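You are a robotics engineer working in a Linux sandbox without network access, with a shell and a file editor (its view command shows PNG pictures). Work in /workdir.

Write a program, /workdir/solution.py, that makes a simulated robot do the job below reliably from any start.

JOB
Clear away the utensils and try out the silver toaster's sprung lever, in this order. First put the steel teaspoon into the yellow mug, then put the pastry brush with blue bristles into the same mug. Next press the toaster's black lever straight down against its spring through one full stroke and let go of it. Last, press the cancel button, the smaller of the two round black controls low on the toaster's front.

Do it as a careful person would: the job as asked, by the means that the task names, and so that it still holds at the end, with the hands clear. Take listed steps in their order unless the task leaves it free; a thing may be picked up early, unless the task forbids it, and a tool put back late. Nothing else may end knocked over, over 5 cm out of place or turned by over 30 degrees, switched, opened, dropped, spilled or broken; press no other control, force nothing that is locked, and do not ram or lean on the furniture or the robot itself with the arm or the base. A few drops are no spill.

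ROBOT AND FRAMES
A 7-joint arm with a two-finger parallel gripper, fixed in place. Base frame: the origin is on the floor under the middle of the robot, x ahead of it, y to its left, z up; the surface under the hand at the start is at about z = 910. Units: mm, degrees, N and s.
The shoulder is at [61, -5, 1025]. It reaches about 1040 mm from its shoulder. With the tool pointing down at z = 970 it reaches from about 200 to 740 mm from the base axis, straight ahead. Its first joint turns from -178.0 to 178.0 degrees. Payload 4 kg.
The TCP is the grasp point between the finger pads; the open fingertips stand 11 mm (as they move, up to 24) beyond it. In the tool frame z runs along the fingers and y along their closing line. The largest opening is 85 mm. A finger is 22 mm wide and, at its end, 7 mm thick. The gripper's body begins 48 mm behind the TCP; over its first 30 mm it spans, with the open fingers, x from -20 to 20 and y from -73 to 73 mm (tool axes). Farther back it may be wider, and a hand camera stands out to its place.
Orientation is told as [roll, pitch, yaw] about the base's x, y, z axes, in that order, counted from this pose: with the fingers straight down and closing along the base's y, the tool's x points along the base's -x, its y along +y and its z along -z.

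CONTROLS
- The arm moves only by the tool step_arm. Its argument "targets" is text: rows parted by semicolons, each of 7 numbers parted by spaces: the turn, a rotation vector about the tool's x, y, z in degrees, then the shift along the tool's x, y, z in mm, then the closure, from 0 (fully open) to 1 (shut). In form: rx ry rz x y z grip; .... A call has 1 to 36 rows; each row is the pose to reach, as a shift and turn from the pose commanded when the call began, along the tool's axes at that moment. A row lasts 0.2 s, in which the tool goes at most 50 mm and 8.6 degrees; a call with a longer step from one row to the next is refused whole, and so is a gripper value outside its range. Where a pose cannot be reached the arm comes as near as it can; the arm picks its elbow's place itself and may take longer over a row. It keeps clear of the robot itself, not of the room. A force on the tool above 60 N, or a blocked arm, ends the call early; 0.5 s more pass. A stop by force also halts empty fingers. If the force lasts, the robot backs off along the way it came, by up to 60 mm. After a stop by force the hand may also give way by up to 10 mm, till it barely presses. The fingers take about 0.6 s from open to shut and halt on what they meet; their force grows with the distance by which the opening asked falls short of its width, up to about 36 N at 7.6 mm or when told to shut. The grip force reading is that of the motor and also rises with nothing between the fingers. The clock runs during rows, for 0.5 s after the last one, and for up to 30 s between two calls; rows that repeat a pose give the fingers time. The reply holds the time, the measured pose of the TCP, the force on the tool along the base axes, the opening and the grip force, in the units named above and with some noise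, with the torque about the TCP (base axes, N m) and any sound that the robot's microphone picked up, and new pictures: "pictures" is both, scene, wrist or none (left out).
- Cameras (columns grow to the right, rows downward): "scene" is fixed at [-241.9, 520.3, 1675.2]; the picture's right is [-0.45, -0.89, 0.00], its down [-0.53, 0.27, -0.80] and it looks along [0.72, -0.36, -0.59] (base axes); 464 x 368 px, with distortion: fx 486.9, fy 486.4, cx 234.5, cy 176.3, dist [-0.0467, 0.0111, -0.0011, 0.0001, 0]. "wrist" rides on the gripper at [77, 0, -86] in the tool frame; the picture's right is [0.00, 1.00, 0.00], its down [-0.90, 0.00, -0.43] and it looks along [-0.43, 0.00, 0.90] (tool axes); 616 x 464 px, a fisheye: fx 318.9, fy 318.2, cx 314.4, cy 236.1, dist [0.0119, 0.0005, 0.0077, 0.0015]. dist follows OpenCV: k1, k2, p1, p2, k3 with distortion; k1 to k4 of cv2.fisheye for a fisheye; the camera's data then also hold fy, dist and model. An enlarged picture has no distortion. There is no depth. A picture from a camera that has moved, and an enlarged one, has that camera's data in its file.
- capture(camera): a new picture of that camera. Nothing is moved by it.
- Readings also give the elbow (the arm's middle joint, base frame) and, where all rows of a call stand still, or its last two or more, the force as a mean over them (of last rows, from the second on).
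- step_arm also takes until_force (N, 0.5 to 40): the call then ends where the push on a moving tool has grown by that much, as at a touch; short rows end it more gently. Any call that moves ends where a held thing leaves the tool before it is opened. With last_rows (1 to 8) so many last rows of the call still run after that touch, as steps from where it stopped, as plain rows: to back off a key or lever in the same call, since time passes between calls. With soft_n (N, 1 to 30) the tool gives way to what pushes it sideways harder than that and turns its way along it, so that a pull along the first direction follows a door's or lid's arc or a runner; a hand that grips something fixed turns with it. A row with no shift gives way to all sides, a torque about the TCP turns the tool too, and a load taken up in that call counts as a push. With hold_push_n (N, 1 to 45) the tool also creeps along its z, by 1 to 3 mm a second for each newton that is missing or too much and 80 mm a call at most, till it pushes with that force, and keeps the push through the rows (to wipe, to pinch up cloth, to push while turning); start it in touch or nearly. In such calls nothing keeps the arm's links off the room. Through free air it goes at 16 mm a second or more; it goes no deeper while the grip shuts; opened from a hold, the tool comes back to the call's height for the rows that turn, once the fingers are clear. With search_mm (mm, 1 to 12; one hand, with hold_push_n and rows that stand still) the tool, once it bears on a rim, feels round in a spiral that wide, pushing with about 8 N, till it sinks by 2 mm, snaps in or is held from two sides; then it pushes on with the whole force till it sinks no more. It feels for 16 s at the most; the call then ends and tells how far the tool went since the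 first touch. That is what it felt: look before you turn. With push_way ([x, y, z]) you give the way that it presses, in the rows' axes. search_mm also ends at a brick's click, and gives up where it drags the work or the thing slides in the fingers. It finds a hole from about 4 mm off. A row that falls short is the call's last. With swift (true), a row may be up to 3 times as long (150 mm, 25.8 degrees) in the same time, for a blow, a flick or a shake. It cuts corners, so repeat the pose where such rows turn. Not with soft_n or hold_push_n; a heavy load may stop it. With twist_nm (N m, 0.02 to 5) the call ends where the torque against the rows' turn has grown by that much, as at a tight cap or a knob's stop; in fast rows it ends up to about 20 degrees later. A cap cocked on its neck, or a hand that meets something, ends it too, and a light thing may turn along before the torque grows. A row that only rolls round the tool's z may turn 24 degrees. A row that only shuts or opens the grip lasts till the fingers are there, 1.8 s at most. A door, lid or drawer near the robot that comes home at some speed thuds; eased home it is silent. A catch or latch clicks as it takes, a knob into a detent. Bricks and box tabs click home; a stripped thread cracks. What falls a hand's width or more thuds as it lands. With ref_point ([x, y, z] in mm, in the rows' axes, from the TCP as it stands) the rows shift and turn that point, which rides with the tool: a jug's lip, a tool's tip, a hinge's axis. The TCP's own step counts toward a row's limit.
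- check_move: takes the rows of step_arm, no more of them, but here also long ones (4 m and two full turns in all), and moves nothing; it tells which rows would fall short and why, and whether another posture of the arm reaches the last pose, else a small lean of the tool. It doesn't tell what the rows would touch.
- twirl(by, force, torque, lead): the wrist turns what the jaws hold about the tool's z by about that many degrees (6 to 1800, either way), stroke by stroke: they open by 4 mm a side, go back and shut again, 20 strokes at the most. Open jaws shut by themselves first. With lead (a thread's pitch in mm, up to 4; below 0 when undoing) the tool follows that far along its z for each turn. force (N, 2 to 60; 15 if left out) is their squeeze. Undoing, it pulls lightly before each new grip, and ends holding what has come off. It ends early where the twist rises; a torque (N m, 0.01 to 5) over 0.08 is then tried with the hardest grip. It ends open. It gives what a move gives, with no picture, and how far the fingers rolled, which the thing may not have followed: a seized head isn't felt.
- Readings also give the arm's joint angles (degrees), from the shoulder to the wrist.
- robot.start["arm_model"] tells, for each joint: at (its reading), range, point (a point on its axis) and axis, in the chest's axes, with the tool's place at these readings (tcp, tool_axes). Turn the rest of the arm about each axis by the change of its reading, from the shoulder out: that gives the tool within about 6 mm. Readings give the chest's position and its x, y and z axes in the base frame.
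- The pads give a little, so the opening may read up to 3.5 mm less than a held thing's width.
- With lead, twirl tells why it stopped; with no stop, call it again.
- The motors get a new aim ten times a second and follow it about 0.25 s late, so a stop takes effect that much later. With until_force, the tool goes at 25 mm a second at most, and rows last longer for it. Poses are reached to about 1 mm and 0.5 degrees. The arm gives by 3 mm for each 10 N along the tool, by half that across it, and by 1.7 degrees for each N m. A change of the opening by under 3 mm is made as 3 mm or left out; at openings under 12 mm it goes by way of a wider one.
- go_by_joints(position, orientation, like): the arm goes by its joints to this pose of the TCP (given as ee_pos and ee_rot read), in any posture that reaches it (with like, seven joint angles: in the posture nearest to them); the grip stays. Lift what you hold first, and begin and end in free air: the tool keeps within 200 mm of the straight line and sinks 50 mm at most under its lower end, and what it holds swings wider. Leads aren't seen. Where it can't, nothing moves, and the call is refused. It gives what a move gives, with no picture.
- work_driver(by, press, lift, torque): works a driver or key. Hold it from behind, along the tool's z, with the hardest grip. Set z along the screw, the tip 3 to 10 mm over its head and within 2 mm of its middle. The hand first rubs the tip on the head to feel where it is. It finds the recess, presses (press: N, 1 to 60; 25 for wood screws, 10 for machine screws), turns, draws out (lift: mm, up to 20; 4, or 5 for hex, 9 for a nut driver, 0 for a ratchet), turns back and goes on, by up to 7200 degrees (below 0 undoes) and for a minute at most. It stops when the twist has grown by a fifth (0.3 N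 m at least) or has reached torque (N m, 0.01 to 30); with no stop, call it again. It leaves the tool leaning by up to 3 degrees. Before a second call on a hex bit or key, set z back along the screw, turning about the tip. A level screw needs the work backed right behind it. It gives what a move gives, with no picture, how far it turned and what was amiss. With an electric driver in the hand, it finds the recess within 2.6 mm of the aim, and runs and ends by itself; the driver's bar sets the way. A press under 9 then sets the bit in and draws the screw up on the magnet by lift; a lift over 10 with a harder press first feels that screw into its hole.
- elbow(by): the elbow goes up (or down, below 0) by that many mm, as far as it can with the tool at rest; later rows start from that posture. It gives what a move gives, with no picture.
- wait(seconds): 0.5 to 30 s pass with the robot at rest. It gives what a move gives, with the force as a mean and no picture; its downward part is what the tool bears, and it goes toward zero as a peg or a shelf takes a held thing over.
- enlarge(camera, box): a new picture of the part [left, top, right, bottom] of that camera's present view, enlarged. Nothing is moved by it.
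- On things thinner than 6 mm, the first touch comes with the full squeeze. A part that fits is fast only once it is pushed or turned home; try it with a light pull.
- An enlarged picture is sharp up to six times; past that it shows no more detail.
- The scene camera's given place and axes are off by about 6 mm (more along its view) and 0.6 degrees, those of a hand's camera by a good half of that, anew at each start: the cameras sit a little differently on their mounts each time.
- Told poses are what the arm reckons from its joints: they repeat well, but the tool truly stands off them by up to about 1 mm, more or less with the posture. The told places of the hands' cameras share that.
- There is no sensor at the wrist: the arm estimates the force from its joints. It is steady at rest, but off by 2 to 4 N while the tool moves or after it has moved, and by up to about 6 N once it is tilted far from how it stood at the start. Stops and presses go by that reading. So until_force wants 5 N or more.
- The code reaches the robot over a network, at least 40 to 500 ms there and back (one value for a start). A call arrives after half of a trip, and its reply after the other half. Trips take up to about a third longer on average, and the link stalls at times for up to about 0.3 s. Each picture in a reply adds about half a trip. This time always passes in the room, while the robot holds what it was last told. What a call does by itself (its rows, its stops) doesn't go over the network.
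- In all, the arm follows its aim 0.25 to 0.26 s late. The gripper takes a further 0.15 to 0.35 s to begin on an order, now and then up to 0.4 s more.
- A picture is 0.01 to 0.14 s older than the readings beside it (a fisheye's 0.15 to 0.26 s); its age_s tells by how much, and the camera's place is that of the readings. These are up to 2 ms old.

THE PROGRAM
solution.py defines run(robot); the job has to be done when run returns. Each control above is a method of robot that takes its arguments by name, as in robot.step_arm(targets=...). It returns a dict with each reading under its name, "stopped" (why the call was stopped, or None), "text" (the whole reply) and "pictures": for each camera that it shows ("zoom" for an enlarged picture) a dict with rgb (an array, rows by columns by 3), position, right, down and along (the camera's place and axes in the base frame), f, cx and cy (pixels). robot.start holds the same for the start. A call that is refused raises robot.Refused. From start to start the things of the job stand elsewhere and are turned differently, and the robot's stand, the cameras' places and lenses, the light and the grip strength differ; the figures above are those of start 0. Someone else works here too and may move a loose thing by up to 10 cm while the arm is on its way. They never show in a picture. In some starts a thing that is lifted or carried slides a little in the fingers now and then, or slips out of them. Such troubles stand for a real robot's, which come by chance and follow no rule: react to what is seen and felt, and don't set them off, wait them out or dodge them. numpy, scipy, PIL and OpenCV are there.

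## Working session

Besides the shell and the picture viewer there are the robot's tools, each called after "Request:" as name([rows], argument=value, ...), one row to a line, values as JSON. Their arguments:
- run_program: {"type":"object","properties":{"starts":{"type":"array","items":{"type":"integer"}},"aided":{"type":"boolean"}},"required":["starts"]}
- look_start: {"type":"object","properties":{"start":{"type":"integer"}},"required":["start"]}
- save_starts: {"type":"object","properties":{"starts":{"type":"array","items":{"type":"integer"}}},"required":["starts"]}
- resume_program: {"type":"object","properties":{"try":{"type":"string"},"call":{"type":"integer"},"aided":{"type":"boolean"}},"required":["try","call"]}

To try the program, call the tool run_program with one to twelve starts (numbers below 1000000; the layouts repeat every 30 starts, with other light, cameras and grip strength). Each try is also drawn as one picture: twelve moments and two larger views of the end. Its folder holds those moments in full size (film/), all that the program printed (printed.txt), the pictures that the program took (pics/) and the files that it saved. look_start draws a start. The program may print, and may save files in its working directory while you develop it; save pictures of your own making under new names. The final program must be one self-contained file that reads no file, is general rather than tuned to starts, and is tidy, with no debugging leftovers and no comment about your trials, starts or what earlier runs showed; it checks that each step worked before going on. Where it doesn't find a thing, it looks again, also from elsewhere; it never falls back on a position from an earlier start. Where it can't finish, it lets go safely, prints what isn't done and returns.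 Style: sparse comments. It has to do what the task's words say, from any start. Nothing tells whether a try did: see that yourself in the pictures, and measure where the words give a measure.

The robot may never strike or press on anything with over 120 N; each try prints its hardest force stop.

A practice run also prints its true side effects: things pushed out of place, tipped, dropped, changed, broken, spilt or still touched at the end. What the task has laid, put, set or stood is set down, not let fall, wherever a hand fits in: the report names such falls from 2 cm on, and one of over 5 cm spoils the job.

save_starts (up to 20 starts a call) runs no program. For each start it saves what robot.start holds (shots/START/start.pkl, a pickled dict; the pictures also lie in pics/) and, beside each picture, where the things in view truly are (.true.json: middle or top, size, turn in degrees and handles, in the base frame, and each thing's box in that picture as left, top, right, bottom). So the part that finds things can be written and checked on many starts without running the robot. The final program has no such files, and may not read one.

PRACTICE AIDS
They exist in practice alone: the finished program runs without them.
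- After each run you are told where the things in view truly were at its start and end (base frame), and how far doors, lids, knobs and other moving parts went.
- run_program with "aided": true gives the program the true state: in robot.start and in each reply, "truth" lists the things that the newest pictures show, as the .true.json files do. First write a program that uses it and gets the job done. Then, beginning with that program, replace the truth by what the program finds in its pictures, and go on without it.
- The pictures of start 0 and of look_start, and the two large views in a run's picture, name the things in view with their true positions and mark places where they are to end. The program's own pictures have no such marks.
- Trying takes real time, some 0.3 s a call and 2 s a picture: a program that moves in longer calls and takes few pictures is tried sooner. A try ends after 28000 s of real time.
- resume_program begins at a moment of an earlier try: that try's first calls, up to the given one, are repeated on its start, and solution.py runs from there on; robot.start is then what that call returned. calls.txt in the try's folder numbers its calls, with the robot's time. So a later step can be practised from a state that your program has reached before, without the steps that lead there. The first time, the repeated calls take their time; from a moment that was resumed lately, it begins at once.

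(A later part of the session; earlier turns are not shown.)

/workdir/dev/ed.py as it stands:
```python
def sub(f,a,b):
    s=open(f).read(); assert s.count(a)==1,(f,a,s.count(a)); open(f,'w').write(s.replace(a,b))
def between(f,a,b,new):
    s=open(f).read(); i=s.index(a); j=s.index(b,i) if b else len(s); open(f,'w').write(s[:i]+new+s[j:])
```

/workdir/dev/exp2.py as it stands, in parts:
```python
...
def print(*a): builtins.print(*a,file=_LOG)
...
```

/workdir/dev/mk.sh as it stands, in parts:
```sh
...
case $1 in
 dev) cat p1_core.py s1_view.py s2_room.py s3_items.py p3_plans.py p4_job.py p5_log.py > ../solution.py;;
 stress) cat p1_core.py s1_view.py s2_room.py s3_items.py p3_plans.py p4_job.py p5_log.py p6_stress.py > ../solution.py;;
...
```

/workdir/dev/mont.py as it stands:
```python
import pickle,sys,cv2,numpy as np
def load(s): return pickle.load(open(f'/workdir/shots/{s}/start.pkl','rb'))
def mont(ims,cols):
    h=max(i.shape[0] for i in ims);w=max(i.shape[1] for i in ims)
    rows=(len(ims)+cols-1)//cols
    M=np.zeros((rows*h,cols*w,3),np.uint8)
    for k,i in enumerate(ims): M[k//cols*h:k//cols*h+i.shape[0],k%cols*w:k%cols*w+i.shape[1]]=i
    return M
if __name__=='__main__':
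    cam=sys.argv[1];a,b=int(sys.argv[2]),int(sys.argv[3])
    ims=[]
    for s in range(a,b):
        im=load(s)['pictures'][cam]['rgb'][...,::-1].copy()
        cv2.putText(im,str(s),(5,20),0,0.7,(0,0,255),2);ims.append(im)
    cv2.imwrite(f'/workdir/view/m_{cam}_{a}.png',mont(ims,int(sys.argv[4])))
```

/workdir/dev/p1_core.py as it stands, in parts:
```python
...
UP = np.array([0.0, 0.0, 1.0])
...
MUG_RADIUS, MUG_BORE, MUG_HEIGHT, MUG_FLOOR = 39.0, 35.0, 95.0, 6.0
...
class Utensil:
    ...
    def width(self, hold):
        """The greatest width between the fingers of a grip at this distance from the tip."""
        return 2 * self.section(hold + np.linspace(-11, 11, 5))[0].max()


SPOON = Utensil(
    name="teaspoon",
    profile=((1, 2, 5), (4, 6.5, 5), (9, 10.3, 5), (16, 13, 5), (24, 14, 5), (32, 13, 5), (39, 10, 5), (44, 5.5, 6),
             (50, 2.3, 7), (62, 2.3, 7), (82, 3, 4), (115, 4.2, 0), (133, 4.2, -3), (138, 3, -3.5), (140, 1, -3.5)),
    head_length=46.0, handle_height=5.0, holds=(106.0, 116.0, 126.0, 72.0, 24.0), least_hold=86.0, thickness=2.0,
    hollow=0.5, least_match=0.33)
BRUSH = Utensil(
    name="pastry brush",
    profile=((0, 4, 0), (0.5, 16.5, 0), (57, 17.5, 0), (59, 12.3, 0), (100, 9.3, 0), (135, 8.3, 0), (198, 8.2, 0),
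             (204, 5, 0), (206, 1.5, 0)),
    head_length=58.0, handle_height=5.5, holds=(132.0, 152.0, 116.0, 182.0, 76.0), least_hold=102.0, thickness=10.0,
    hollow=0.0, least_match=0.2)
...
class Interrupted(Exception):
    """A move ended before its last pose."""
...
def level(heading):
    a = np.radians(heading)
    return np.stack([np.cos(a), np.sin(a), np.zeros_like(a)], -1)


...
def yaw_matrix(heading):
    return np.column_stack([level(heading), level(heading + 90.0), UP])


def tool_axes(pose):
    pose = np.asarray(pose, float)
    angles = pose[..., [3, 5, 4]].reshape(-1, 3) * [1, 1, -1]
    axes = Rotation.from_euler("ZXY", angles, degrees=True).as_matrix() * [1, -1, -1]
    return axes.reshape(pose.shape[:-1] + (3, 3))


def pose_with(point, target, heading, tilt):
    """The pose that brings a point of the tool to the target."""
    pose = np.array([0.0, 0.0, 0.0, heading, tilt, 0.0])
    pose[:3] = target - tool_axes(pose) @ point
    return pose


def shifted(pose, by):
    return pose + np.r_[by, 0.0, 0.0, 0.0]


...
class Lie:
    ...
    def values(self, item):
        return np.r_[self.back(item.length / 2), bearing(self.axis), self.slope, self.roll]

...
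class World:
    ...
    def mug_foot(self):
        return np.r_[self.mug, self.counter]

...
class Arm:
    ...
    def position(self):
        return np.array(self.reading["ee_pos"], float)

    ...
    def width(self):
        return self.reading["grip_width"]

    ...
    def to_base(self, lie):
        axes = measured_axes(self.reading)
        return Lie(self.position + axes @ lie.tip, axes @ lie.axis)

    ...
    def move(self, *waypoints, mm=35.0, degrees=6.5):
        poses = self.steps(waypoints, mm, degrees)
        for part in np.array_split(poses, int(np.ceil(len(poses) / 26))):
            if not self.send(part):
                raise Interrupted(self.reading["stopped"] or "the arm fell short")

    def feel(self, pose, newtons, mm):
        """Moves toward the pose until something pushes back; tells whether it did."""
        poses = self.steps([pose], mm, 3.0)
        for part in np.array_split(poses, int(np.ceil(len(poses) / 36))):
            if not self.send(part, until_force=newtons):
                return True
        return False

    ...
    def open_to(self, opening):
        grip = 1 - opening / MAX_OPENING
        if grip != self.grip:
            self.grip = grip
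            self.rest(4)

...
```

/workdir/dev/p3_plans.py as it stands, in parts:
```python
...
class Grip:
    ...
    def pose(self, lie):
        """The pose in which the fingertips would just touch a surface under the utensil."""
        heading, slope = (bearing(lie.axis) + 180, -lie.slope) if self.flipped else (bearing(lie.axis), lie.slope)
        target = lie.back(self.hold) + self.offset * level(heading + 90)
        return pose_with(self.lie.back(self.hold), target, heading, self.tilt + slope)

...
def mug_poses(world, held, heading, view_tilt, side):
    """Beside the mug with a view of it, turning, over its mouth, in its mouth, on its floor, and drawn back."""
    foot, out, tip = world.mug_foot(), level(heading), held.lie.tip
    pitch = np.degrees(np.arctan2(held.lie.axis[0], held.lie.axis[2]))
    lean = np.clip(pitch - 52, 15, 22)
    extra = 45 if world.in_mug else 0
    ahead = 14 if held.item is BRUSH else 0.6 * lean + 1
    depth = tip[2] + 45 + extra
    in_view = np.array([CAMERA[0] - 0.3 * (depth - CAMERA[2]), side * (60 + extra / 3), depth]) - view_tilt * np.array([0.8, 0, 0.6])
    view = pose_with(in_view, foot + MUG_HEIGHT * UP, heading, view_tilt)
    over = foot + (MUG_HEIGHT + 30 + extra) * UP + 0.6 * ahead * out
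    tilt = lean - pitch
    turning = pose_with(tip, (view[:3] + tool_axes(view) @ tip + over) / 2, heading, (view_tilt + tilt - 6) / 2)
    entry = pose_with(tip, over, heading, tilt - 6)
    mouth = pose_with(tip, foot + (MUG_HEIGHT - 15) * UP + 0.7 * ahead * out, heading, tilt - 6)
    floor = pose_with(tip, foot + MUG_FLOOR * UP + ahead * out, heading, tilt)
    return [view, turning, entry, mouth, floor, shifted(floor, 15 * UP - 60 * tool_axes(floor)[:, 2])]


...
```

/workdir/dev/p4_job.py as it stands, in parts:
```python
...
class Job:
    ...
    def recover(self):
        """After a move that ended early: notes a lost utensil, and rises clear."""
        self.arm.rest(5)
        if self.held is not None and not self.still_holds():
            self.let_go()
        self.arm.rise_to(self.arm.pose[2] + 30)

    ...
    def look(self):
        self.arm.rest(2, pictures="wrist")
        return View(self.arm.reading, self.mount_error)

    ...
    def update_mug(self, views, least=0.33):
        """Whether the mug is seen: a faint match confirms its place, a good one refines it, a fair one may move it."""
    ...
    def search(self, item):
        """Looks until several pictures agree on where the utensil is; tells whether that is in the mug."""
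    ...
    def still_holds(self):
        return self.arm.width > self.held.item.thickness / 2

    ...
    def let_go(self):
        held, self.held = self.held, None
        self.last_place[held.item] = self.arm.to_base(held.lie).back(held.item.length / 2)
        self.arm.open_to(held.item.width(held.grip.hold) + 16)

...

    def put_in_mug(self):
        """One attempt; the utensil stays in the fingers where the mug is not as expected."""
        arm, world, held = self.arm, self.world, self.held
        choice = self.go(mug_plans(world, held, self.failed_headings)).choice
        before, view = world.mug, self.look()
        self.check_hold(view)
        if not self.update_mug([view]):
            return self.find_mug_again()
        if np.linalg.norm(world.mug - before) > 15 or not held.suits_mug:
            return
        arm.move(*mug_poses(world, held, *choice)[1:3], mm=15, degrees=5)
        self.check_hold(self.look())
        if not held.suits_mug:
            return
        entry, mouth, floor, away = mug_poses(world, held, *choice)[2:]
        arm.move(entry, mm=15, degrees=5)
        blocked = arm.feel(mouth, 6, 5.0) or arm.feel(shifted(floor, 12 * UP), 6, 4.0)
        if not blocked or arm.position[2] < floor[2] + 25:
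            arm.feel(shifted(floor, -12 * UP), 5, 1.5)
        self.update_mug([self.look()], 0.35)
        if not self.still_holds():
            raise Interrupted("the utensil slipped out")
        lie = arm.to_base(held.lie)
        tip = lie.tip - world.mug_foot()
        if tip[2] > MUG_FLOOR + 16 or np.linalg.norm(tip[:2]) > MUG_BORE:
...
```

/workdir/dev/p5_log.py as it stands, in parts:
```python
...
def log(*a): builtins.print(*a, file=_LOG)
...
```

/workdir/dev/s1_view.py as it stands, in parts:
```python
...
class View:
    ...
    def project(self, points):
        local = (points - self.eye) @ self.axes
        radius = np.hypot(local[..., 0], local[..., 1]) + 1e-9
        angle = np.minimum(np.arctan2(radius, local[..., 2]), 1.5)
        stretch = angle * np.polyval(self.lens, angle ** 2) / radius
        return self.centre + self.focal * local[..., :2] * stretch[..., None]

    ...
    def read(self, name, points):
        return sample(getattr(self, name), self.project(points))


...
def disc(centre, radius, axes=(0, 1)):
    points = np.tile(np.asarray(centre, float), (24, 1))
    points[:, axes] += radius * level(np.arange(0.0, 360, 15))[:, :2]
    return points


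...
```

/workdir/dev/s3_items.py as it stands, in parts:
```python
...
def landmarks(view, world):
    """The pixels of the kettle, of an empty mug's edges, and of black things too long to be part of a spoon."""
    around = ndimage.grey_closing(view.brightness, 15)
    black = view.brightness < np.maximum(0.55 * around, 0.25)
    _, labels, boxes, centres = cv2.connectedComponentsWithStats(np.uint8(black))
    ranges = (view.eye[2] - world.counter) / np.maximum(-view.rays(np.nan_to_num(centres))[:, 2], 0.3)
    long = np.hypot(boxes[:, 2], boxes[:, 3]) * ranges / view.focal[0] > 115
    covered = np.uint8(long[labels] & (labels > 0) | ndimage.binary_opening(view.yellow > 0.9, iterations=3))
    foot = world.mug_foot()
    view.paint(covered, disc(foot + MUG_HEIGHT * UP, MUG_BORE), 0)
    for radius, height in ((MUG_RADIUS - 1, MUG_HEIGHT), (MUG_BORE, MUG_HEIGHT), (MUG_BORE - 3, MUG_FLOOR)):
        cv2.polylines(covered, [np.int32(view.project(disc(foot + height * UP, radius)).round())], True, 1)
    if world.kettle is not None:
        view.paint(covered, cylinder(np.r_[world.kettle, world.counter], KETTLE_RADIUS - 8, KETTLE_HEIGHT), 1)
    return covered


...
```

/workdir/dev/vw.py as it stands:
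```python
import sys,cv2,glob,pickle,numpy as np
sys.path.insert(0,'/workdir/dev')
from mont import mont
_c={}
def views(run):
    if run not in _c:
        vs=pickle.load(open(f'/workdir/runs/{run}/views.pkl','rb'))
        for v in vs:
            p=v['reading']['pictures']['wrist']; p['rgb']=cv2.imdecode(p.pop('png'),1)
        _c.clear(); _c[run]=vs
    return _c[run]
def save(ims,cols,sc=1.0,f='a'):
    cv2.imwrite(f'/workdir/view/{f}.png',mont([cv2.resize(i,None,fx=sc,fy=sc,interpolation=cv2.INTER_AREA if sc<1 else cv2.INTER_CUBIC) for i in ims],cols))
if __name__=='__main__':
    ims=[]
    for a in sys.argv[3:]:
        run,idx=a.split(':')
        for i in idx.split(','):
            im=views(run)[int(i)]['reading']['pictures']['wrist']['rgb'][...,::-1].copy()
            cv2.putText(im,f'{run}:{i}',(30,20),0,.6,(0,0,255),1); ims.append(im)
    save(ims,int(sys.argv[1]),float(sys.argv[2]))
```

View /workdir/view/a.png

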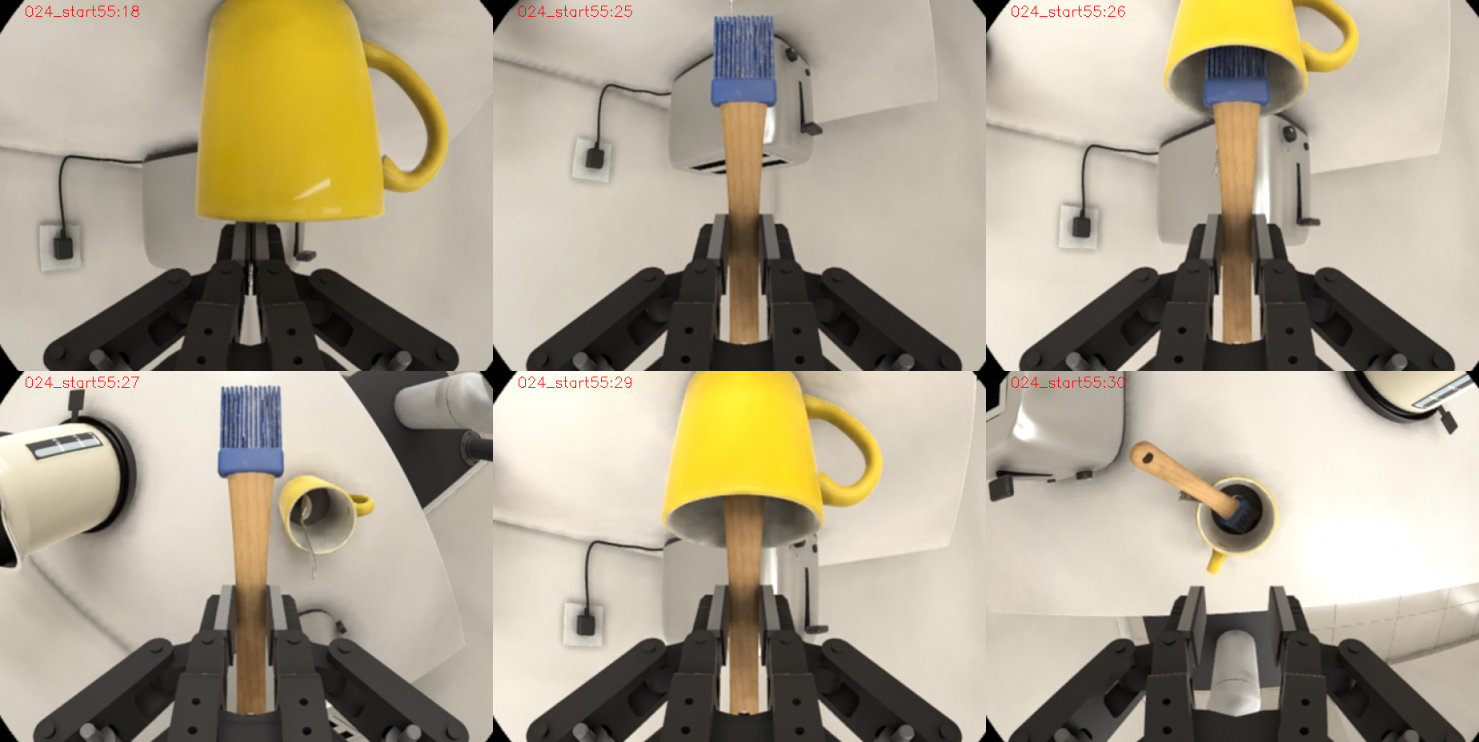

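```bash
cd /workdir; python - <<'E'
import re,glob
for d in sorted(glob.glob('runs/01[4-9]*')+glob.glob('runs/02*')):
    try: L=open(d+'/log.txt').read().splitlines()
    except OSError: continue
    out=[]
    for n,l in enumerate(L):
        if l.strip().startswith('look') and 'put_in_mug' in l and 'feel' in L[n-1] and 'held' in l:
            z=re.search(r'z=\[([\d.]+), ([\d.]+)\]',l); lo,hi=map(float,z.groups())
            tea=re.search(r'tea=\[(.*?)\],(\S+)',l); mug=re.search(r'mug=\[(.*?)\],(\S+)',l)
            if hi-lo>170: out.append(f"{l.split()[1]}:{lo-913:.0f}"+(f"(sp z{tea.group(1).split(',')[2].strip()[:3]} {tea.group(2)})" if tea and lo>925 else '')+(f"m{mug.group(1)[:-7]},{mug.group(2)}" if mug and lo>935 else ''))
    if out: print(d[5:],' '.join(out))
E
```

```text
014_start0 25:4
014_start11 21:4
014_start20 21:4
014_start7 26:4
015_start1 23:4
015_start13 26:4
015_start14 24:4
015_start15 25:4
015_start19 31:4
015_start2 39:4
015_start3 23:4
015_start4 21:4
015_start6 31:4
016_start18 21:4
016_start21 21:4
016_start22 24:4
016_start23 21:4
016_start24 21:4
016_start26 27:4
016_start27 23:4
016_start28 29:4
016_start29 21:4
017_start5 21:4
020_start36 60:4
021_start30 21:4
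021_start32 65:12
021_start33 23:4
021_start34 21:91(sp z979 104.0,65)m260.0, -3.0,163.0,0 26:90(sp z980 103.0,65)m260.0, -3.0,162.0,0 31:4
021_start35 24:4
021_start37 22:4
021_start38 30:4
021_start39 23:4
021_start53 21:4
021_start57 26:4
022_start41 106:45(sp z979 88.0,100)m507.0, -49.0,-75.0,0 109:45(sp z979 76.0,106)m507.0, -49.0,-75.0,0 112:44(sp z974 62.0,126)m507.0, -49.0,-75.0,0 115:40(sp z973 71.0,129)m507.0, -49.0,-75.0,0 118:4
022_start43 107:4
023_start45 121:4
023_start46 94:40(sp z976 -141.0,125)m639.0, -38.0,-60.0,0 97:40(sp z976 -141.0,125)m639.0, -38.0,-60.0,0 100:40(sp z976 -141.0,125)m639.0, -38.0,-60.0,0 103:40(sp z976 -141.0,125)m639.0, -38.0,-60.0,0 106:41(sp z976 -141.0,125)m639.0, -38.0,-60.0,0 109:40(sp z975 -141.0,127)m639.0, -38.0,-60.0,0 112:39(sp z975 -141.0,127)m639.0, -38.0,-60.0,0
023_start47 50:46(sp z981 -44.0,69)m427.0, 203.0,27.0,0 53:10
023_start49 84:4
024_start50 21:4
024_start51 26:4
024_start54 21:4
024_start55 26:44(sp z982 -148.0,93)m375.0, -19.0,152.0,0 29:4
024_start56 26:4
024_start58 22:4
024_start59 25:4
024_start60 29:4
```

```bash
cd /workdir; awk '/look 8[6-9]/{c=1} c' runs/023_start46/log.txt | grep -E "reach|anyhow|look (94|97|100|103|106|109|112) |raised|> " | cut -c1-200 | head -50; python dev/vw.py 3 0.7 023_start46:87,88,92,94,103,112
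```

```text
  find_mug  -> ([636.7, -16.3], -70.00, 0.35) q=0.35 [0.1s]
  find_lying pastry brush -> Lie([699.9, -148.7, 915.5] yaw 8.2 z 0.00) q=0.62 [0.6s]
  feel 6 3.00 -> False t=798.3 [508.7, -162.8, 940.6] [-172, -38, 0] F=[0, 0, 1] w=58.5 q=[-21, 17, 19, 124, -74, 33, -71]   [0.0s]
  feel 5 1.00 -> True t=801.6 [508.0, -163.7, 931.7] [-172, -38, 0] F=[0, 1, 2] w=58.5 q=[-22, 18, 18, 125, -77, 33, -68]  stopped in row 12: the force on the tool changed b [0.0s]
  open_to 0 -> None t=803.6 [508.6, -163.6, 935.6] [-172, -38, 0] F=[-2, 3, 6] w=17.9 q=[-22, 18, 18, 125, -76, 33, -69]   [0.0s]
  find_held  -> Lie([-138.4, 0.0, 133.8] yaw -180.0 z 0.62) q=0.15 [0.1s]
> set_down 
  reach  -> Plan(1.6 Lie([564.4, -100.0, 915.5] yaw 30.0 z 0.00)) t=809.7 [398.8, -195.3, 980.5] [-150, -38, 0] F=[1, 0, 1] w=17.9 q=[-38, 15, 27, 118, -52, 64, -56]   [0.6s]
  feel 6 3.00 -> False t=812.9 [399.1, -196.0, 944.0] [-150, -38, 0] F=[1, 0, 1] w=17.9 q=[-39, 19, 26, 121, -56, 60, -48]   [0.0s]
  feel 5 1.00 -> True t=815.8 [398.6, -195.9, 936.1] [-150, -38, 0] F=[0, 0, 2] w=17.9 q=[-39, 20, 26, 122, -57, 60, -47]  stopped in row 11: the force on the tool changed b [0.0s]
  open_to 32.49 -> None t=817.7 [398.8, -195.9, 936.2] [-150, -38, 0] F=[0, 1, 1] w=32.8 q=[-39, 20, 26, 122, -57, 60, -48]   [0.0s]
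> pick_up pastry brush
  open_to 41.40 -> None t=820.8 [398.2, -196.4, 1016.0] [-150, -38, 0] F=[2, 0, 0] w=41.7 q=[-36, 11, 28, 114, -48, 68, -62]   [0.0s]
  reach  -> Plan(0.0 Grip(h132 t25 o0)) t=830.9 [446.1, -169.0, 1025.9] [30, 25, 0] F=[0, 0, 1] w=41.7 q=[-30, 10, 14, 105, -30, 60, 87]   [0.6s]
  open_to 41.40 -> None t=830.9 [446.1, -169.0, 1025.9] [30, 25, 0] F=[0, 0, 1] w=41.7 q=[-30, 10, 14, 105, -30, 60, 87]   [0.0s]
  find_mug  -> ([630.2, -21.6], -140.00, 0.27) q=0.27 [0.1s]
  find_lying pastry brush -> Lie([578.9, -112.8, 915.5] yaw 24.3 z -0.00) q=0.87 [0.5s]
> pick_up pastry brush
  open_to 41.40 -> None t=833.7 [446.7, -167.5, 1026.6] [30, 25, 0] F=[1, 1, 1] w=41.7 q=[-29, 10, 13, 105, -30, 61, 86]   [0.0s]
  reach  -> Plan(0.0 Grip(h132 t25 o0)) t=836.2 [454.6, -169.6, 1026.7] [24, 25, 0] F=[0, 2, 0] w=41.7 q=[-28, 10, 14, 106, -30, 58, 80]   [0.5s]
  open_to 41.40 -> None t=836.2 [454.6, -169.6, 1026.7] [24, 25, 0] F=[0, 2, 0] w=41.7 q=[-28, 10, 14, 106, -30, 58, 80]   [0.0s]
  find_mug  -> ([630.1, -21.7], -140.00, 0.35) q=0.35 [0.1s]
  find_lying pastry brush -> Lie([578.5, -112.9, 915.5] yaw 24.3 z -0.00) q=0.85 [0.5s]
  find_mug  -> ([632.3, -20.5], -180.00, 0.00)  [0.0s]
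  find_lying pastry brush -> Lie([579.8, -112.2, 915.5] yaw 24.4 z -0.00) q=0.80 [0.6s]
  feel 6 3.00 -> False t=843.7 [456.3, -168.4, 941.5] [24, 25, 0] F=[2, 0, 0] w=41.7 q=[-30, 16, 11, 115, -38, 45, 92]   [0.0s]
  feel 5 1.00 -> True t=846.6 [455.1, -169.1, 935.1] [24, 25, 0] F=[0, 0, 1] w=41.7 q=[-30, 17, 11, 116, -39, 43, 92]  stopped in row 11: the force on the tool changed b [0.0s]
  open_to 0 -> None t=848.6 [456.0, -168.3, 936.6] [24, 25, 0] F=[0, 2, 3] w=16.4 q=[-30, 17, 11, 116, -39, 43, 92]   [0.0s]
  find_held  -> Lie([115.1, -1.2, 77.9] yaw -0.7 z 0.42) q=0.59 [0.1s]
> put_in_mug 
  reach  -> Plan(0.6 (220, -25, -1)) t=863.4 [539.5, -1.0, 1179.6] [-140, -25, 0] F=[0, 1, 0] w=16.4 q=[-5, 10, 11, 76, -22, 80, -124]   [0.9s]
  find_held  -> Lie([114.4, -1.0, 74.8] yaw -0.6 z 0.40) q=0.62 [0.1s]
  find_mug  -> ([630.6, -20.9], -55.00, 0.49) q=0.49 [0.1s]
  find_held  -> Lie([114.4, -1.2, 73.5] yaw -0.8 z 0.39) q=0.60 [0.1s]
  feel 6 5.00 -> False t=874.0 [622.2, -27.3, 1125.0] [-140, -58, 0] F=[1, 1, 0] w=16.4 q=[-22, 18, 9, 98, -69, 62, -76]   [0.0s]
  feel 6 4.00 -> True t=876.9 [626.6, -23.3, 1091.6] [-140, -55, 0] F=[1, 1, 1] w=16.4 q=[-20, 20, 9, 99, -67, 59, -75]  stopped in row 11: the force on the tool changed b [0.0s]
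  look 94 put_in_mug t=878.0 w=16.4 tea=[644.0, -11.0, 976.0],-141.0,125 mug=[639.0, -38.0, 957.0],-60.0,0 held c=[21.0, 1.0, 33.0] h=[-14.0, -0.0, 18.0] tilt=102 z=[953.0, 1158.0]
  find_mug  -> ([631.5, -21.7], -55.00, 0.31) q=0.32 [0.1s]
> put_in_mug 
  reach  -> Plan(1.6 (220, -25, -1)) t=885.2 [542.0, 1.6, 1175.9] [-140, -25, 0] F=[2, 1, 1] w=16.4 q=[-3, 10, 12, 77, -23, 79, -124]   [0.9s]
  find_held  -> Lie([108.8, -0.6, 74.8] yaw -0.5 z 0.41) q=0.61 [0.1s]
  find_mug  -> ([631.3, -20.9], -60.00, 0.46) q=0.46 [0.1s]
  find_held  -> Lie([108.6, -0.9, 74.7] yaw -0.6 z 0.42) q=0.59 [0.1s]
  feel 6 5.00 -> False t=895.4 [621.3, -27.5, 1121.8] [-140, -56, 0] F=[1, 3, 2] w=16.4 q=[-21, 18, 10, 98, -68, 62, -77]   [0.0s]
  feel 6 4.00 -> True t=898.3 [626.9, -23.9, 1087.7] [-140, -53, 0] F=[1, 0, 3] w=16.4 q=[-19, 20, 10, 98, -65, 58, -77]  stopped in row 11: the force on the tool changed b [0.0s]
  look 97 put_in_mug t=899.4 w=16.4 tea=[644.0, -11.0, 976.0],-141.0,125 mug=[639.0, -38.0, 957.0],-60.0,0 held c=[16.0, -0.0, 33.0] h=[-19.0, -0.0, 16.0] tilt=103 z=[953.0, 1157.0]
  find_mug  -> ([631.4, -21.4], -55.00, 0.32) q=0.34 [0.1s]
> put_in_mug 
  reach  -> Plan(2.6 (220, -25, -1)) t=906.6 [540.7, 1.4, 1176.9] [-140, -25, 0] F=[1, 0, 0] w=16.4 q=[-2, 10, 13, 77, -23, 78, -124]   [0.9s]
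  find_held  -> Lie([108.8, -0.8, 74.0] yaw -0.6 z 0.41) q=0.62 [0.1s]
```

View /workdir/view/a.png

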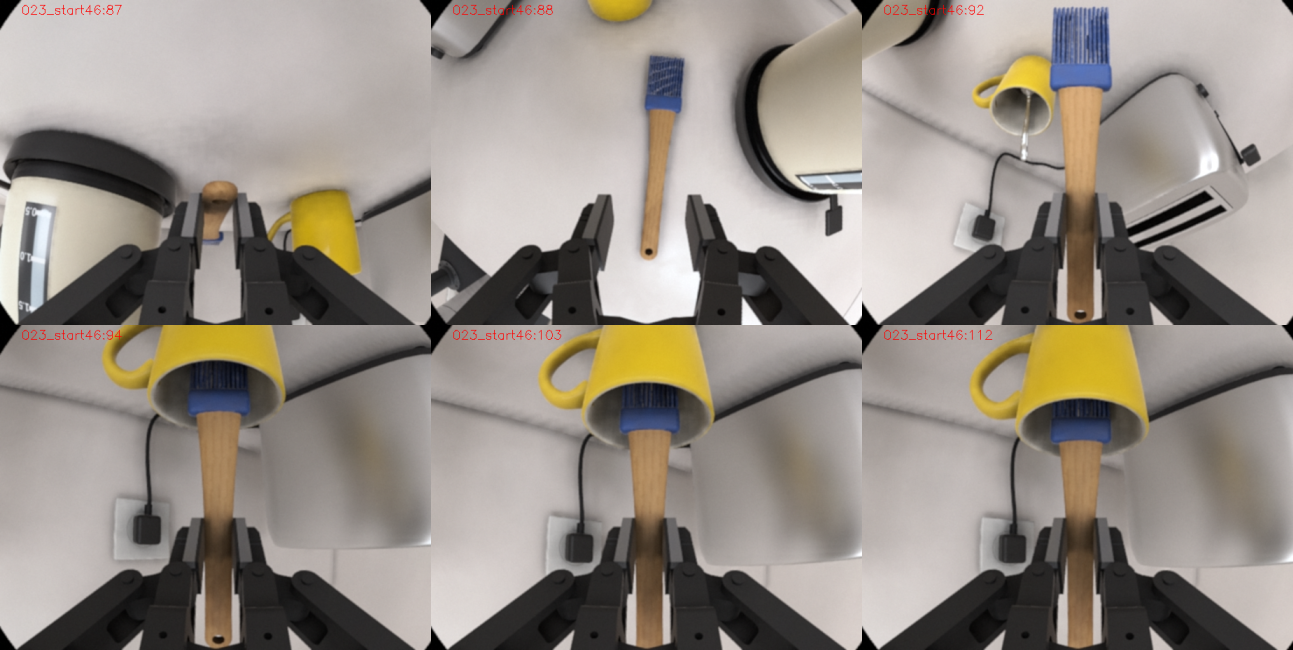

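```bash
cd /workdir/dev; python - <<'E'
from ed import *
f='p4_job.py'
between(f,"        blocked = arm.feel(mouth, 6, 5.0)","        self.let_go()\n        world.in_mug","""        sunk = not arm.feel(mouth, 6, 5.0) and self.sink(floor)
        self.update_mug([self.look()], 0.35)
        if not self.still_holds():
            raise Interrupted("the utensil slipped out")
        lie = arm.to_base(held.lie)
        tip = lie.tip - world.mug_foot()
        if not sunk or np.linalg.norm(tip[:2]) > MUG_BORE:
            self.failed_headings.append(choice[0])
            return arm.move(shifted(arm.pose, (entry[2] - arm.pose[2]) * UP), mm=12)
""")
sub(f,"    def put_in_mug(self):",'''    def sink(self, floor):
        """Lowers the held utensil to the mug's floor, nearer to the wall if another is in the way; tells whether it did."""
        arm = self.arm
        for count, detour in enumerate(((0, 0, 0), (7, 0, 0), (5, 9, 0), (5, -9, 0))):
            goal = shifted(floor, yaw_matrix(floor[3]) @ detour)
            if count:
                height = arm.position[2] - goal[2] + 8
                arm.move(shifted(arm.pose, 8 * UP), shifted(goal, height * UP), mm=5)
            if not arm.feel(shifted(goal, 12 * UP), 6, 4.0) or arm.position[2] < goal[2] + 25:
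                arm.feel(shifted(goal, -12 * UP), 5, 1.5)
            if arm.position[2] < goal[2] + 14 + 4 * count:
                return True
        return False

    def put_in_mug(self):''')
sub(f,"self.arm.open_to(held.item.width(held.grip.hold) + 16)","self.arm.open_to(self.arm.width + 16)")
f='p3_plans.py'
sub(f,"    foot, out, tip = world.mug_foot(), level(heading), held.lie.tip\n    pitch","    foot, out, tip = world.mug_foot(), level(heading), held.lie.tip * [1, 0.5, 1]\n    pitch")
sub(f,"ahead = 14 if held.item is BRUSH","ahead = 16 if held.item is BRUSH")
sub(f,"(MUG_HEIGHT - 15) * UP + 0.7 * ahead","(MUG_HEIGHT - 15) * UP + 0.8 * ahead")
open('p7_inv.py','w').write('''

_mp = mug_poses; _rng = np.random.default_rng(int(time.time() * 1000) % 100000)
_lean, _side = _rng.choice([(-10, 0), (-8, 14), (-8, -14), (2, 24), (2, -24)])
def mug_poses(world, held, heading, view_tilt, side):
    P = _mp(world, held, heading, view_tilt, side)
    if held.item is SPOON:
        pitch = np.degrees(np.arctan2(held.lie.axis[0], held.lie.axis[2]))
        P[4] = pose_with(held.lie.tip, world.mug_foot() + MUG_FLOOR * UP + (2 * _lean - 2) * level(heading) + _side * level(heading + 90), heading, _lean - pitch)
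        P[5] = shifted(P[4], 45 * UP - 50 * tool_axes(P[4])[:, 2])
    return P
Job.press_lever = Job.press_cancel = Job.withdraw = lambda self: None
''')
sub('mk.sh'," final)"," inv) cat p1_core.py s1_view.py s2_room.py s3_items.py p3_plans.py p4_job.py p5_log.py p7_inv.py > ../solution.py;;\n final)")
E
cd ..; dev/mk.sh inv; awk '/look 43 /{c=1} c' runs/023_start45/log.txt | grep -E "^  look|anyhow|find_lying|^> " | cut -c1-130 | head -40; python dev/vw.py 3 0.8 023_start45:43,44,45,46,47,48
```

```text
2032 ../solution.py
  look 43 views_around t=440.4 w=50.1 tea=[421.0, 186.0, 920.0],156.0,110 mug=[560.0, -8.0, 957.0],56.0,0 pas=[520.0, 250.0, 1105.
  find_lying teaspoon -> None q=0.24 [1.8s]
  find_anyhow teaspoon -> (0.05, Lie([517.6, 6.7, 1048.7] yaw 133.6 z 0.95)) q=0.05 [4.3s]
  look 44 views_around t=449.4 w=50.1 tea=[421.0, 186.0, 920.0],156.0,110 mug=[560.0, -8.0, 957.0],56.0,0 pas=[520.0, 250.0, 1105.
  find_lying teaspoon -> None q=0.14 [1.8s]
  find_anyhow teaspoon -> (0.23, Lie([410.7, 210.7, 1095.5] yaw 173.3 z -0.07)) q=0.41 [8.1s]
  look 45 views_around t=461.7 w=50.1 tea=[421.0, 186.0, 920.0],156.0,110 mug=[560.0, -8.0, 957.0],56.0,0 pas=[520.0, 250.0, 1105.
  find_lying teaspoon -> None q=0.26 [1.8s]
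  find_anyhow teaspoon -> (0.19, Lie([428.8, 208.2, 1063.5] yaw -6.7 z 1.00)) q=0.37 [9.9s]
  look 46 views_around t=475.8 w=50.1 tea=[421.0, 186.0, 920.0],156.0,110 mug=[560.0, -8.0, 957.0],56.0,0 pas=[520.0, 250.0, 1105.
  find_lying teaspoon -> None q=0.26 [1.7s]
  find_anyhow teaspoon -> (0.34, Lie([353.9, 215.6, 917.6] yaw 155.5 z -0.13)) q=0.52 [9.5s]
  look 47 views_around t=489.2 w=50.1 tea=[421.0, 186.0, 920.0],156.0,110 mug=[560.0, -8.0, 957.0],56.0,0 pas=[520.0, 250.0, 1105.
  find_lying teaspoon -> Lie([200.0, -58.3, 915.0] yaw -88.6 z -0.00) q=0.38 [1.6s]
  find_anyhow teaspoon -> (0.54, Lie([199.6, -58.3, 916.8] yaw -87.6 z 0.03)) q=0.54 [6.4s]
> pick_up teaspoon
  look 48 confirm t=504.2 w=32.7 tea=[421.0, 186.0, 920.0],156.0,110 mug=[560.0, -8.0, 957.0],56.0,0 pas=[520.0, 250.0, 1105.0],0.
  find_lying teaspoon -> Lie([195.0, -67.2, 916.8] yaw -86.2 z 0.03) q=0.46 [0.3s]
  look 49 confirm t=507.2 w=32.7 tea=[421.0, 186.0, 920.0],156.0,110 mug=[560.0, -8.0, 957.0],56.0,0 pas=[520.0, 250.0, 1105.0],0.
  find_lying teaspoon -> None q=0.39 [0.4s]
> drop teaspoon
> search teaspoon
  look 50 views_around t=515.8 w=32.7 tea=[421.0, 186.0, 920.0],156.0,110 mug=[560.0, -8.0, 957.0],56.0,0 pas=[520.0, 250.0, 1105.
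  look 51 views_around t=522.0 w=32.7 tea=[421.0, 186.0, 920.0],156.0,110 mug=[560.0, -8.0, 957.0],56.0,0 pas=[520.0, 250.0, 1105.
  find_lying teaspoon -> Lie([359.3, 219.0, 915.0] yaw 153.3 z 0.00) q=0.36 [1.7s]
  find_anyhow teaspoon -> (0.33, Lie([358.3, 222.5, 917.0] yaw 151.0 z -0.02)) q=0.33 [2.0s]
  look 52 views_around t=535.5 w=32.7 tea=[421.0, 186.0, 920.0],156.0,110 mug=[560.0, -8.0, 957.0],56.0,0 pas=[520.0, 250.0, 1105.
  find_lying teaspoon -> Lie([359.3, 219.0, 915.0] yaw 153.3 z 0.00) q=0.37 [1.7s]
  find_anyhow teaspoon -> (0.31, Lie([359.0, 222.9, 915.7] yaw 151.0 z -0.02)) q=0.31 [2.3s]
  look 53 views_around t=547.3 w=32.7 tea=[421.0, 186.0, 920.0],156.0,110 mug=[560.0, -8.0, 957.0],56.0,0 pas=[520.0, 250.0, 1105.
  find_lying teaspoon -> Lie([426.8, -76.6, 915.0] yaw -179.5 z 0.00) q=0.37 [1.8s]
  find_anyhow teaspoon -> (0.38, Lie([603.0, -46.9, 1032.5] yaw 13.8 z 0.27)) q=0.46 [7.5s]
  look 54 views_around t=574.4 w=32.7 tea=[421.0, 186.0, 920.0],156.0,110 mug=[560.0, -8.0, 957.0],56.0,0 pas=[520.0, 250.0, 1105.
  find_lying teaspoon -> None q=0.27 [1.7s]
  find_anyhow teaspoon -> (0.36, Lie([601.6, -46.6, 1035.6] yaw 13.6 z 0.24)) q=0.44 [6.6s]
  look 55 views_around t=586.0 w=32.7 tea=[421.0, 186.0, 920.0],156.0,110 mug=[560.0, -8.0, 957.0],56.0,0 pas=[520.0, 250.0, 1105.
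  find_lying teaspoon -> Lie([213.2, -16.2, 915.0] yaw -79.0 z -0.00) q=0.36 [1.7s]
  find_anyhow teaspoon -> (0.19, Lie([204.9, -17.1, 908.8] yaw -81.9 z -0.04)) q=0.19 [6.6s]
> pick_up teaspoon
  look 56 confirm t=597.7 w=32.7 tea=[421.0, 186.0, 920.0],156.0,110 mug=[560.0, -8.0, 957.0],56.0,0 pas=[520.0, 250.0, 1105.0],0.
```

View /workdir/view/a.png

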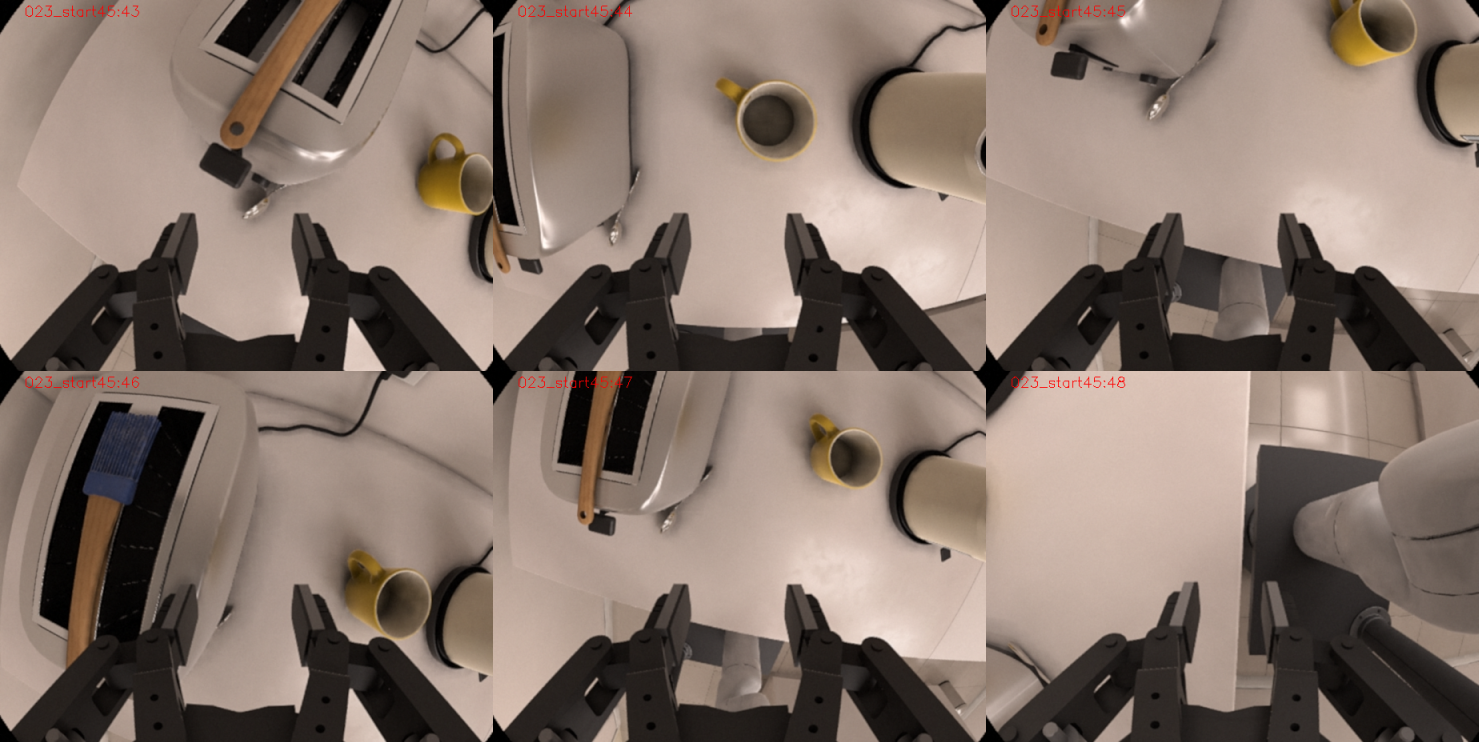

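```bash
cd /workdir/dev; python - <<'E'
from ed import *
f='s3_items.py'
sub(f,'''"""The pixels of the kettle, of an empty mug's edges, and of black things too long to be part of a spoon."""''','''"""The pixels of the kettle, of the mug's and the counter's edges, and of black things longer than a spoon."""''')
between(f,"    for radius, height in ((MUG_RADIUS - 1","    if world.kettle is not None:\n        view.paint",'''    rings = [disc(foot + height * UP, radius)[np.arange(-1, 24)]
             for radius, height in ((MUG_RADIUS - 1, MUG_HEIGHT), (MUG_BORE, MUG_HEIGHT), (MUG_BORE - 3, MUG_FLOOR))]
    lines = [world.counter * UP + offset * normal + np.arange(-1200, 1200, 30)[:, None] * np.cross(UP, normal)
             for normal, offset in world.edges.values()]
    for curves, thickness in ((rings, 1), (lines, 3)):
        cv2.polylines(covered, [np.int32(view.project(curve).round()) for curve in curves], False, 1, thickness)
''')
E
cat reg.py t18.py lib.py | head -120
```

```text
from lib import *
import lib,re
_fit=lib.fit; QS=[]
def fit(*a,**k):
    r=_fit(*a,**k); QS.append(r[1]); return r
lib.fit=fit
def world_of(v):
    w=World(); w.__dict__.update(v['world']); N={SPOON.name:SPOON,BRUSH.name:BRUSH}
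    w.lying={N[k]:Lie(*x) for k,x in w.lying.items()}; w.in_mug={N[k]:Lie(*x) for k,x in w.in_mug.items()}; return w
def side_err(l,t,item):
    d=l.back(item.holds[0])-t.back(item.holds[0]); return abs(d@np.cross(UP,t.axis)), d@t.axis, (l.axis@t.axis)
what=sys.argv[2]; R={}
for run in RUNS:
    if not re.match(sys.argv[1],run): continue
    vs=run_views(run)
    if 's' in what:
        sv=survey_of(vs)[:8]; w=world_of(vs[len(sv)]); V=[View(v['reading'],vs[len(sv)]['mount']) for v in sv]
        for item in (SPOON,BRUSH):
            t=next((true_lie(v,item) for v in sv[::-1] if true_lie(v,item)),None); QS.clear(); l=find_lying(item,V,w)
            e=(99,99,0) if l is None else side_err(l,t,item); R.setdefault(('survey',item.name),[]).append((max(QS),*e))
            if e[0]>6 or e[2]<.9: print(run,'survey',item.name,np.round(e,1))
    for i,v in enumerate(vs):
        w=world_of(v)
        if 'c' in what and v['tag'][-1]=='confirm':
            item=SPOON if SPOON in w.lying else BRUSH; t=true_lie(v,item)
            if t is None or item not in w.lying: continue
            QS.clear(); l=find_lying(item,[View(v['reading'],v['mount'])],w,w.lying[item])
            e=(99,99,0) if l is None else side_err(l,t,item); R.setdefault(('confirm',item.name),[]).append((max(QS),*e))
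            if e[0]>4 or abs(e[1])>8 or e[2]<.9: print(run,i,'confirm',item.name,np.round(e,1),l and round(l.roll))
        if 'h' in what and v['held'] and v['tag'][-1] in('pick_up','put_in_mug'):
            item=SPOON if v['held'][0]==SPOON.name else BRUSH; t=truth(v,item.name); r=v['reading']
            if t is None or r['grip_width']<1: continue
            H=Held(item,Lie(*v['held'][1:]),None); QS.clear(); l=find_held(H,View(r,v['mount'])); A=measured_axes(r)
            d=l.back(item.length/2)-(np.array(t['centre'])-r['ee_pos'])@A; R.setdefault(('held',item.name),[]).append((max(QS),*d))
for k,x in R.items():
    x=np.array(x); print(k,len(x),'q',np.percentile(x[:,0],[0,10,50]).round(2).tolist(),'median',np.median(x[:,1:],0).round(1).tolist(),'sd',x[:,1:].std(0).round(1).tolist())
from epi import *
_fl=fit_lie; _fs=fit_standing; Q=[]
def fit_lie(m,*a,**k):
    r=_fl(m,*a,**k)
    if m.func.__name__=='agreement': Q.append(('L' if r[1].leaning else 'F')+f'{r[0]:.2f}'[1:])
    return r
def fit_standing(*a):
    r=_fs(*a); Q.append('S'+f'{r[0]:.2f}'[1:]); return r
import lib; lib.fit_lie=fit_lie; lib.fit_standing=fit_standing
ims=[]; n=int(sys.argv[3]) if len(sys.argv)>3 else 2; free=len(sys.argv)>4
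for e in episodes(sys.argv[1]):
    w,item=e['w'],e['item']
    if e['kind'] not in sys.argv[2] or len(e['views'])<2: continue
    vs=e['views'][:n]; V=[View(v['reading'],v['mount']) for v in vs]; S=Shape(item); c=np.array(e['t']['centre'])
    Q.clear(); t0=time.time(); q,l=find_anyhow(item,V,w,[],c+[30,-30,0] if free else None)
    if l is None: print(e['run'],e['idx'][0],'none'); continue
    rays=[unit(c-v.eye) for v in V]; par=max(np.degrees(np.arccos(np.clip(a@b,-1,1))) for a in rays for b in rays); val=l.values(item)
    print(e['run'][:3]+e['run'][9:],e['idx'][0],item.name[:3],e['kind'],f'par{par:.0f}',' '.join(Q),'err',(val[:3]-c).round().astype(int).tolist(),val[4:].round().astype(int).tolist(),f'{time.time()-t0:.0f}s')
    for v,r in list(zip(V,vs))[:2]: ims.append(crop(v,r['reading'],S.outline(v,l.tip[None],lie_axes(val[None,3:]))[0],150,f"{e['idx'][0]} {q:.2f}"))
save(ims,10)
import glob,pickle,time,os,sys
os.chdir('/workdir/dev')
exec(open('p1_core.py').read())
for _f in sorted(glob.glob('s[0-9]_*.py')): exec(compile(open(_f).read(),_f,'exec'))
from vw import views as run_views, save
np.set_printoptions(precision=1,suppress=True,linewidth=170)
def shot(s): return pickle.load(open(f'/workdir/shots/{s}/start.pkl','rb'))
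def bgr(r): return r['pictures']['wrist']['rgb'][...,::-1].copy()
def dots(im,px,c=(0,0,255),S=1,o=(0,0)):
    for p in np.reshape(px,(-1,2)):
        if np.isfinite(p).all(): cv2.circle(im,tuple(np.int32(((p-o+.5)*S-.5)*16)),14,c,-1,cv2.LINE_AA,4)
    return im
RUNS=sorted(os.path.basename(os.path.dirname(p)) for p in glob.glob('/workdir/runs/*/views.pkl'))
def truth(v,name):
    return next((t for t in v['reading'].get('truth',[]) if t['name']==name),None)
def true_toaster(vs):
    t=next(truth(v,'toaster lever') for v in vs if truth(v,'toaster lever')); yaw=bearing(np.array(t['centre'])-t['handles'][0])
    return np.r_[(np.array(t['handles'][0])+150*level(yaw))[:2],yaw]
def true_mug(v):
    t=truth(v,'mug')
    if t: return np.r_[(np.array(t['centre'])-18.5*level(t['yaw']))[:2],t['yaw']]
def survey_of(vs): return [v for v in vs if v['tag'][-1] in('survey','look_round')]
_E={}
def mount(run):
    if run not in _E: _E[run]=find_mount_error([View(v['reading']) for v in survey_of(run_views(run))])
    return _E[run]
GOOD=[r for r in RUNS if r not in ('009_start0','012_start11','012_start20','013_start11','010_start0','011_start0')]
def true_world(run):
    vs=run_views(run); w=World(); w.toaster=true_toaster(vs); yaw=w.toaster[2]
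    w.edges={n:(level(yaw+a),o+level(yaw+a)[:2]@w.toaster[:2]) for n,a,o in (('back',0,248),('left',90,345),('front',180,358))}
    w.kettle=w.from_toaster(np.array([5.,-482,0]))[:2]; w.kettle_handle=yaw-80
    m=next(true_mug(v) for v in vs if true_mug(v) is not None); w.mug,w.mug_handle=m[:2],m[2]
    return w
DBG=True
def true_lie(v,item):
    t=truth(v,item.name)
    if t is None: return None
    c,h=np.array(t['centre']),np.array(t['handles'][0])
    if t['tilt']<8 or (t['foot_top_z'][1]-t['foot_top_z'][0]<32 and item is SPOON):
        ax=level(t['yaw']); ax=ax*np.sign((c-h)@ax)
        if abs(t['foot_top_z'][0]-910)<3: c[2]=910+item.handle_height
    else:
        ax=level(t['yaw']); ax=ax*np.sign((c-h)@ax+1e-6); tl=np.radians(t['tilt']); ax=ax*np.cos(tl)+UP*np.sin(tl)*np.sign(c[2]-h[2])
    return Lie(c+ax*item.length/2,ax)
def err(item,val,L):
    ax=lie_axes(val[None,3:])[0,:,0]; l=Lie(val[:3]+ax*item.length/2,ax); return l.moved_from(L,item.length)
def crop(v,r,pts,size=190,txt='',c=(0,0,255)):
    px=v.project(pts); lo,hi=px.min(0),px.max(0); half=max((hi-lo).max()/2+15,45); cen=(lo+hi)/2; S=size/(2*half); org=cen-half
    im=cv2.warpAffine(bgr(r),np.array([[S,0,-S*org[0]+(S-1)/2],[0,S,-S*org[1]+(S-1)/2]]),(size,size),flags=cv2.INTER_CUBIC)
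    dots(im,px,c,S,org); cv2.putText(im,txt,(2,12),0,.42,(255,0,0),1); return im
def shape_pts(item,val):
    ax=lie_axes(val[None,3:])[0]; return val[:3]+ax[:,0]*item.length/2+Shape(item).points[::2]@ax.T
```

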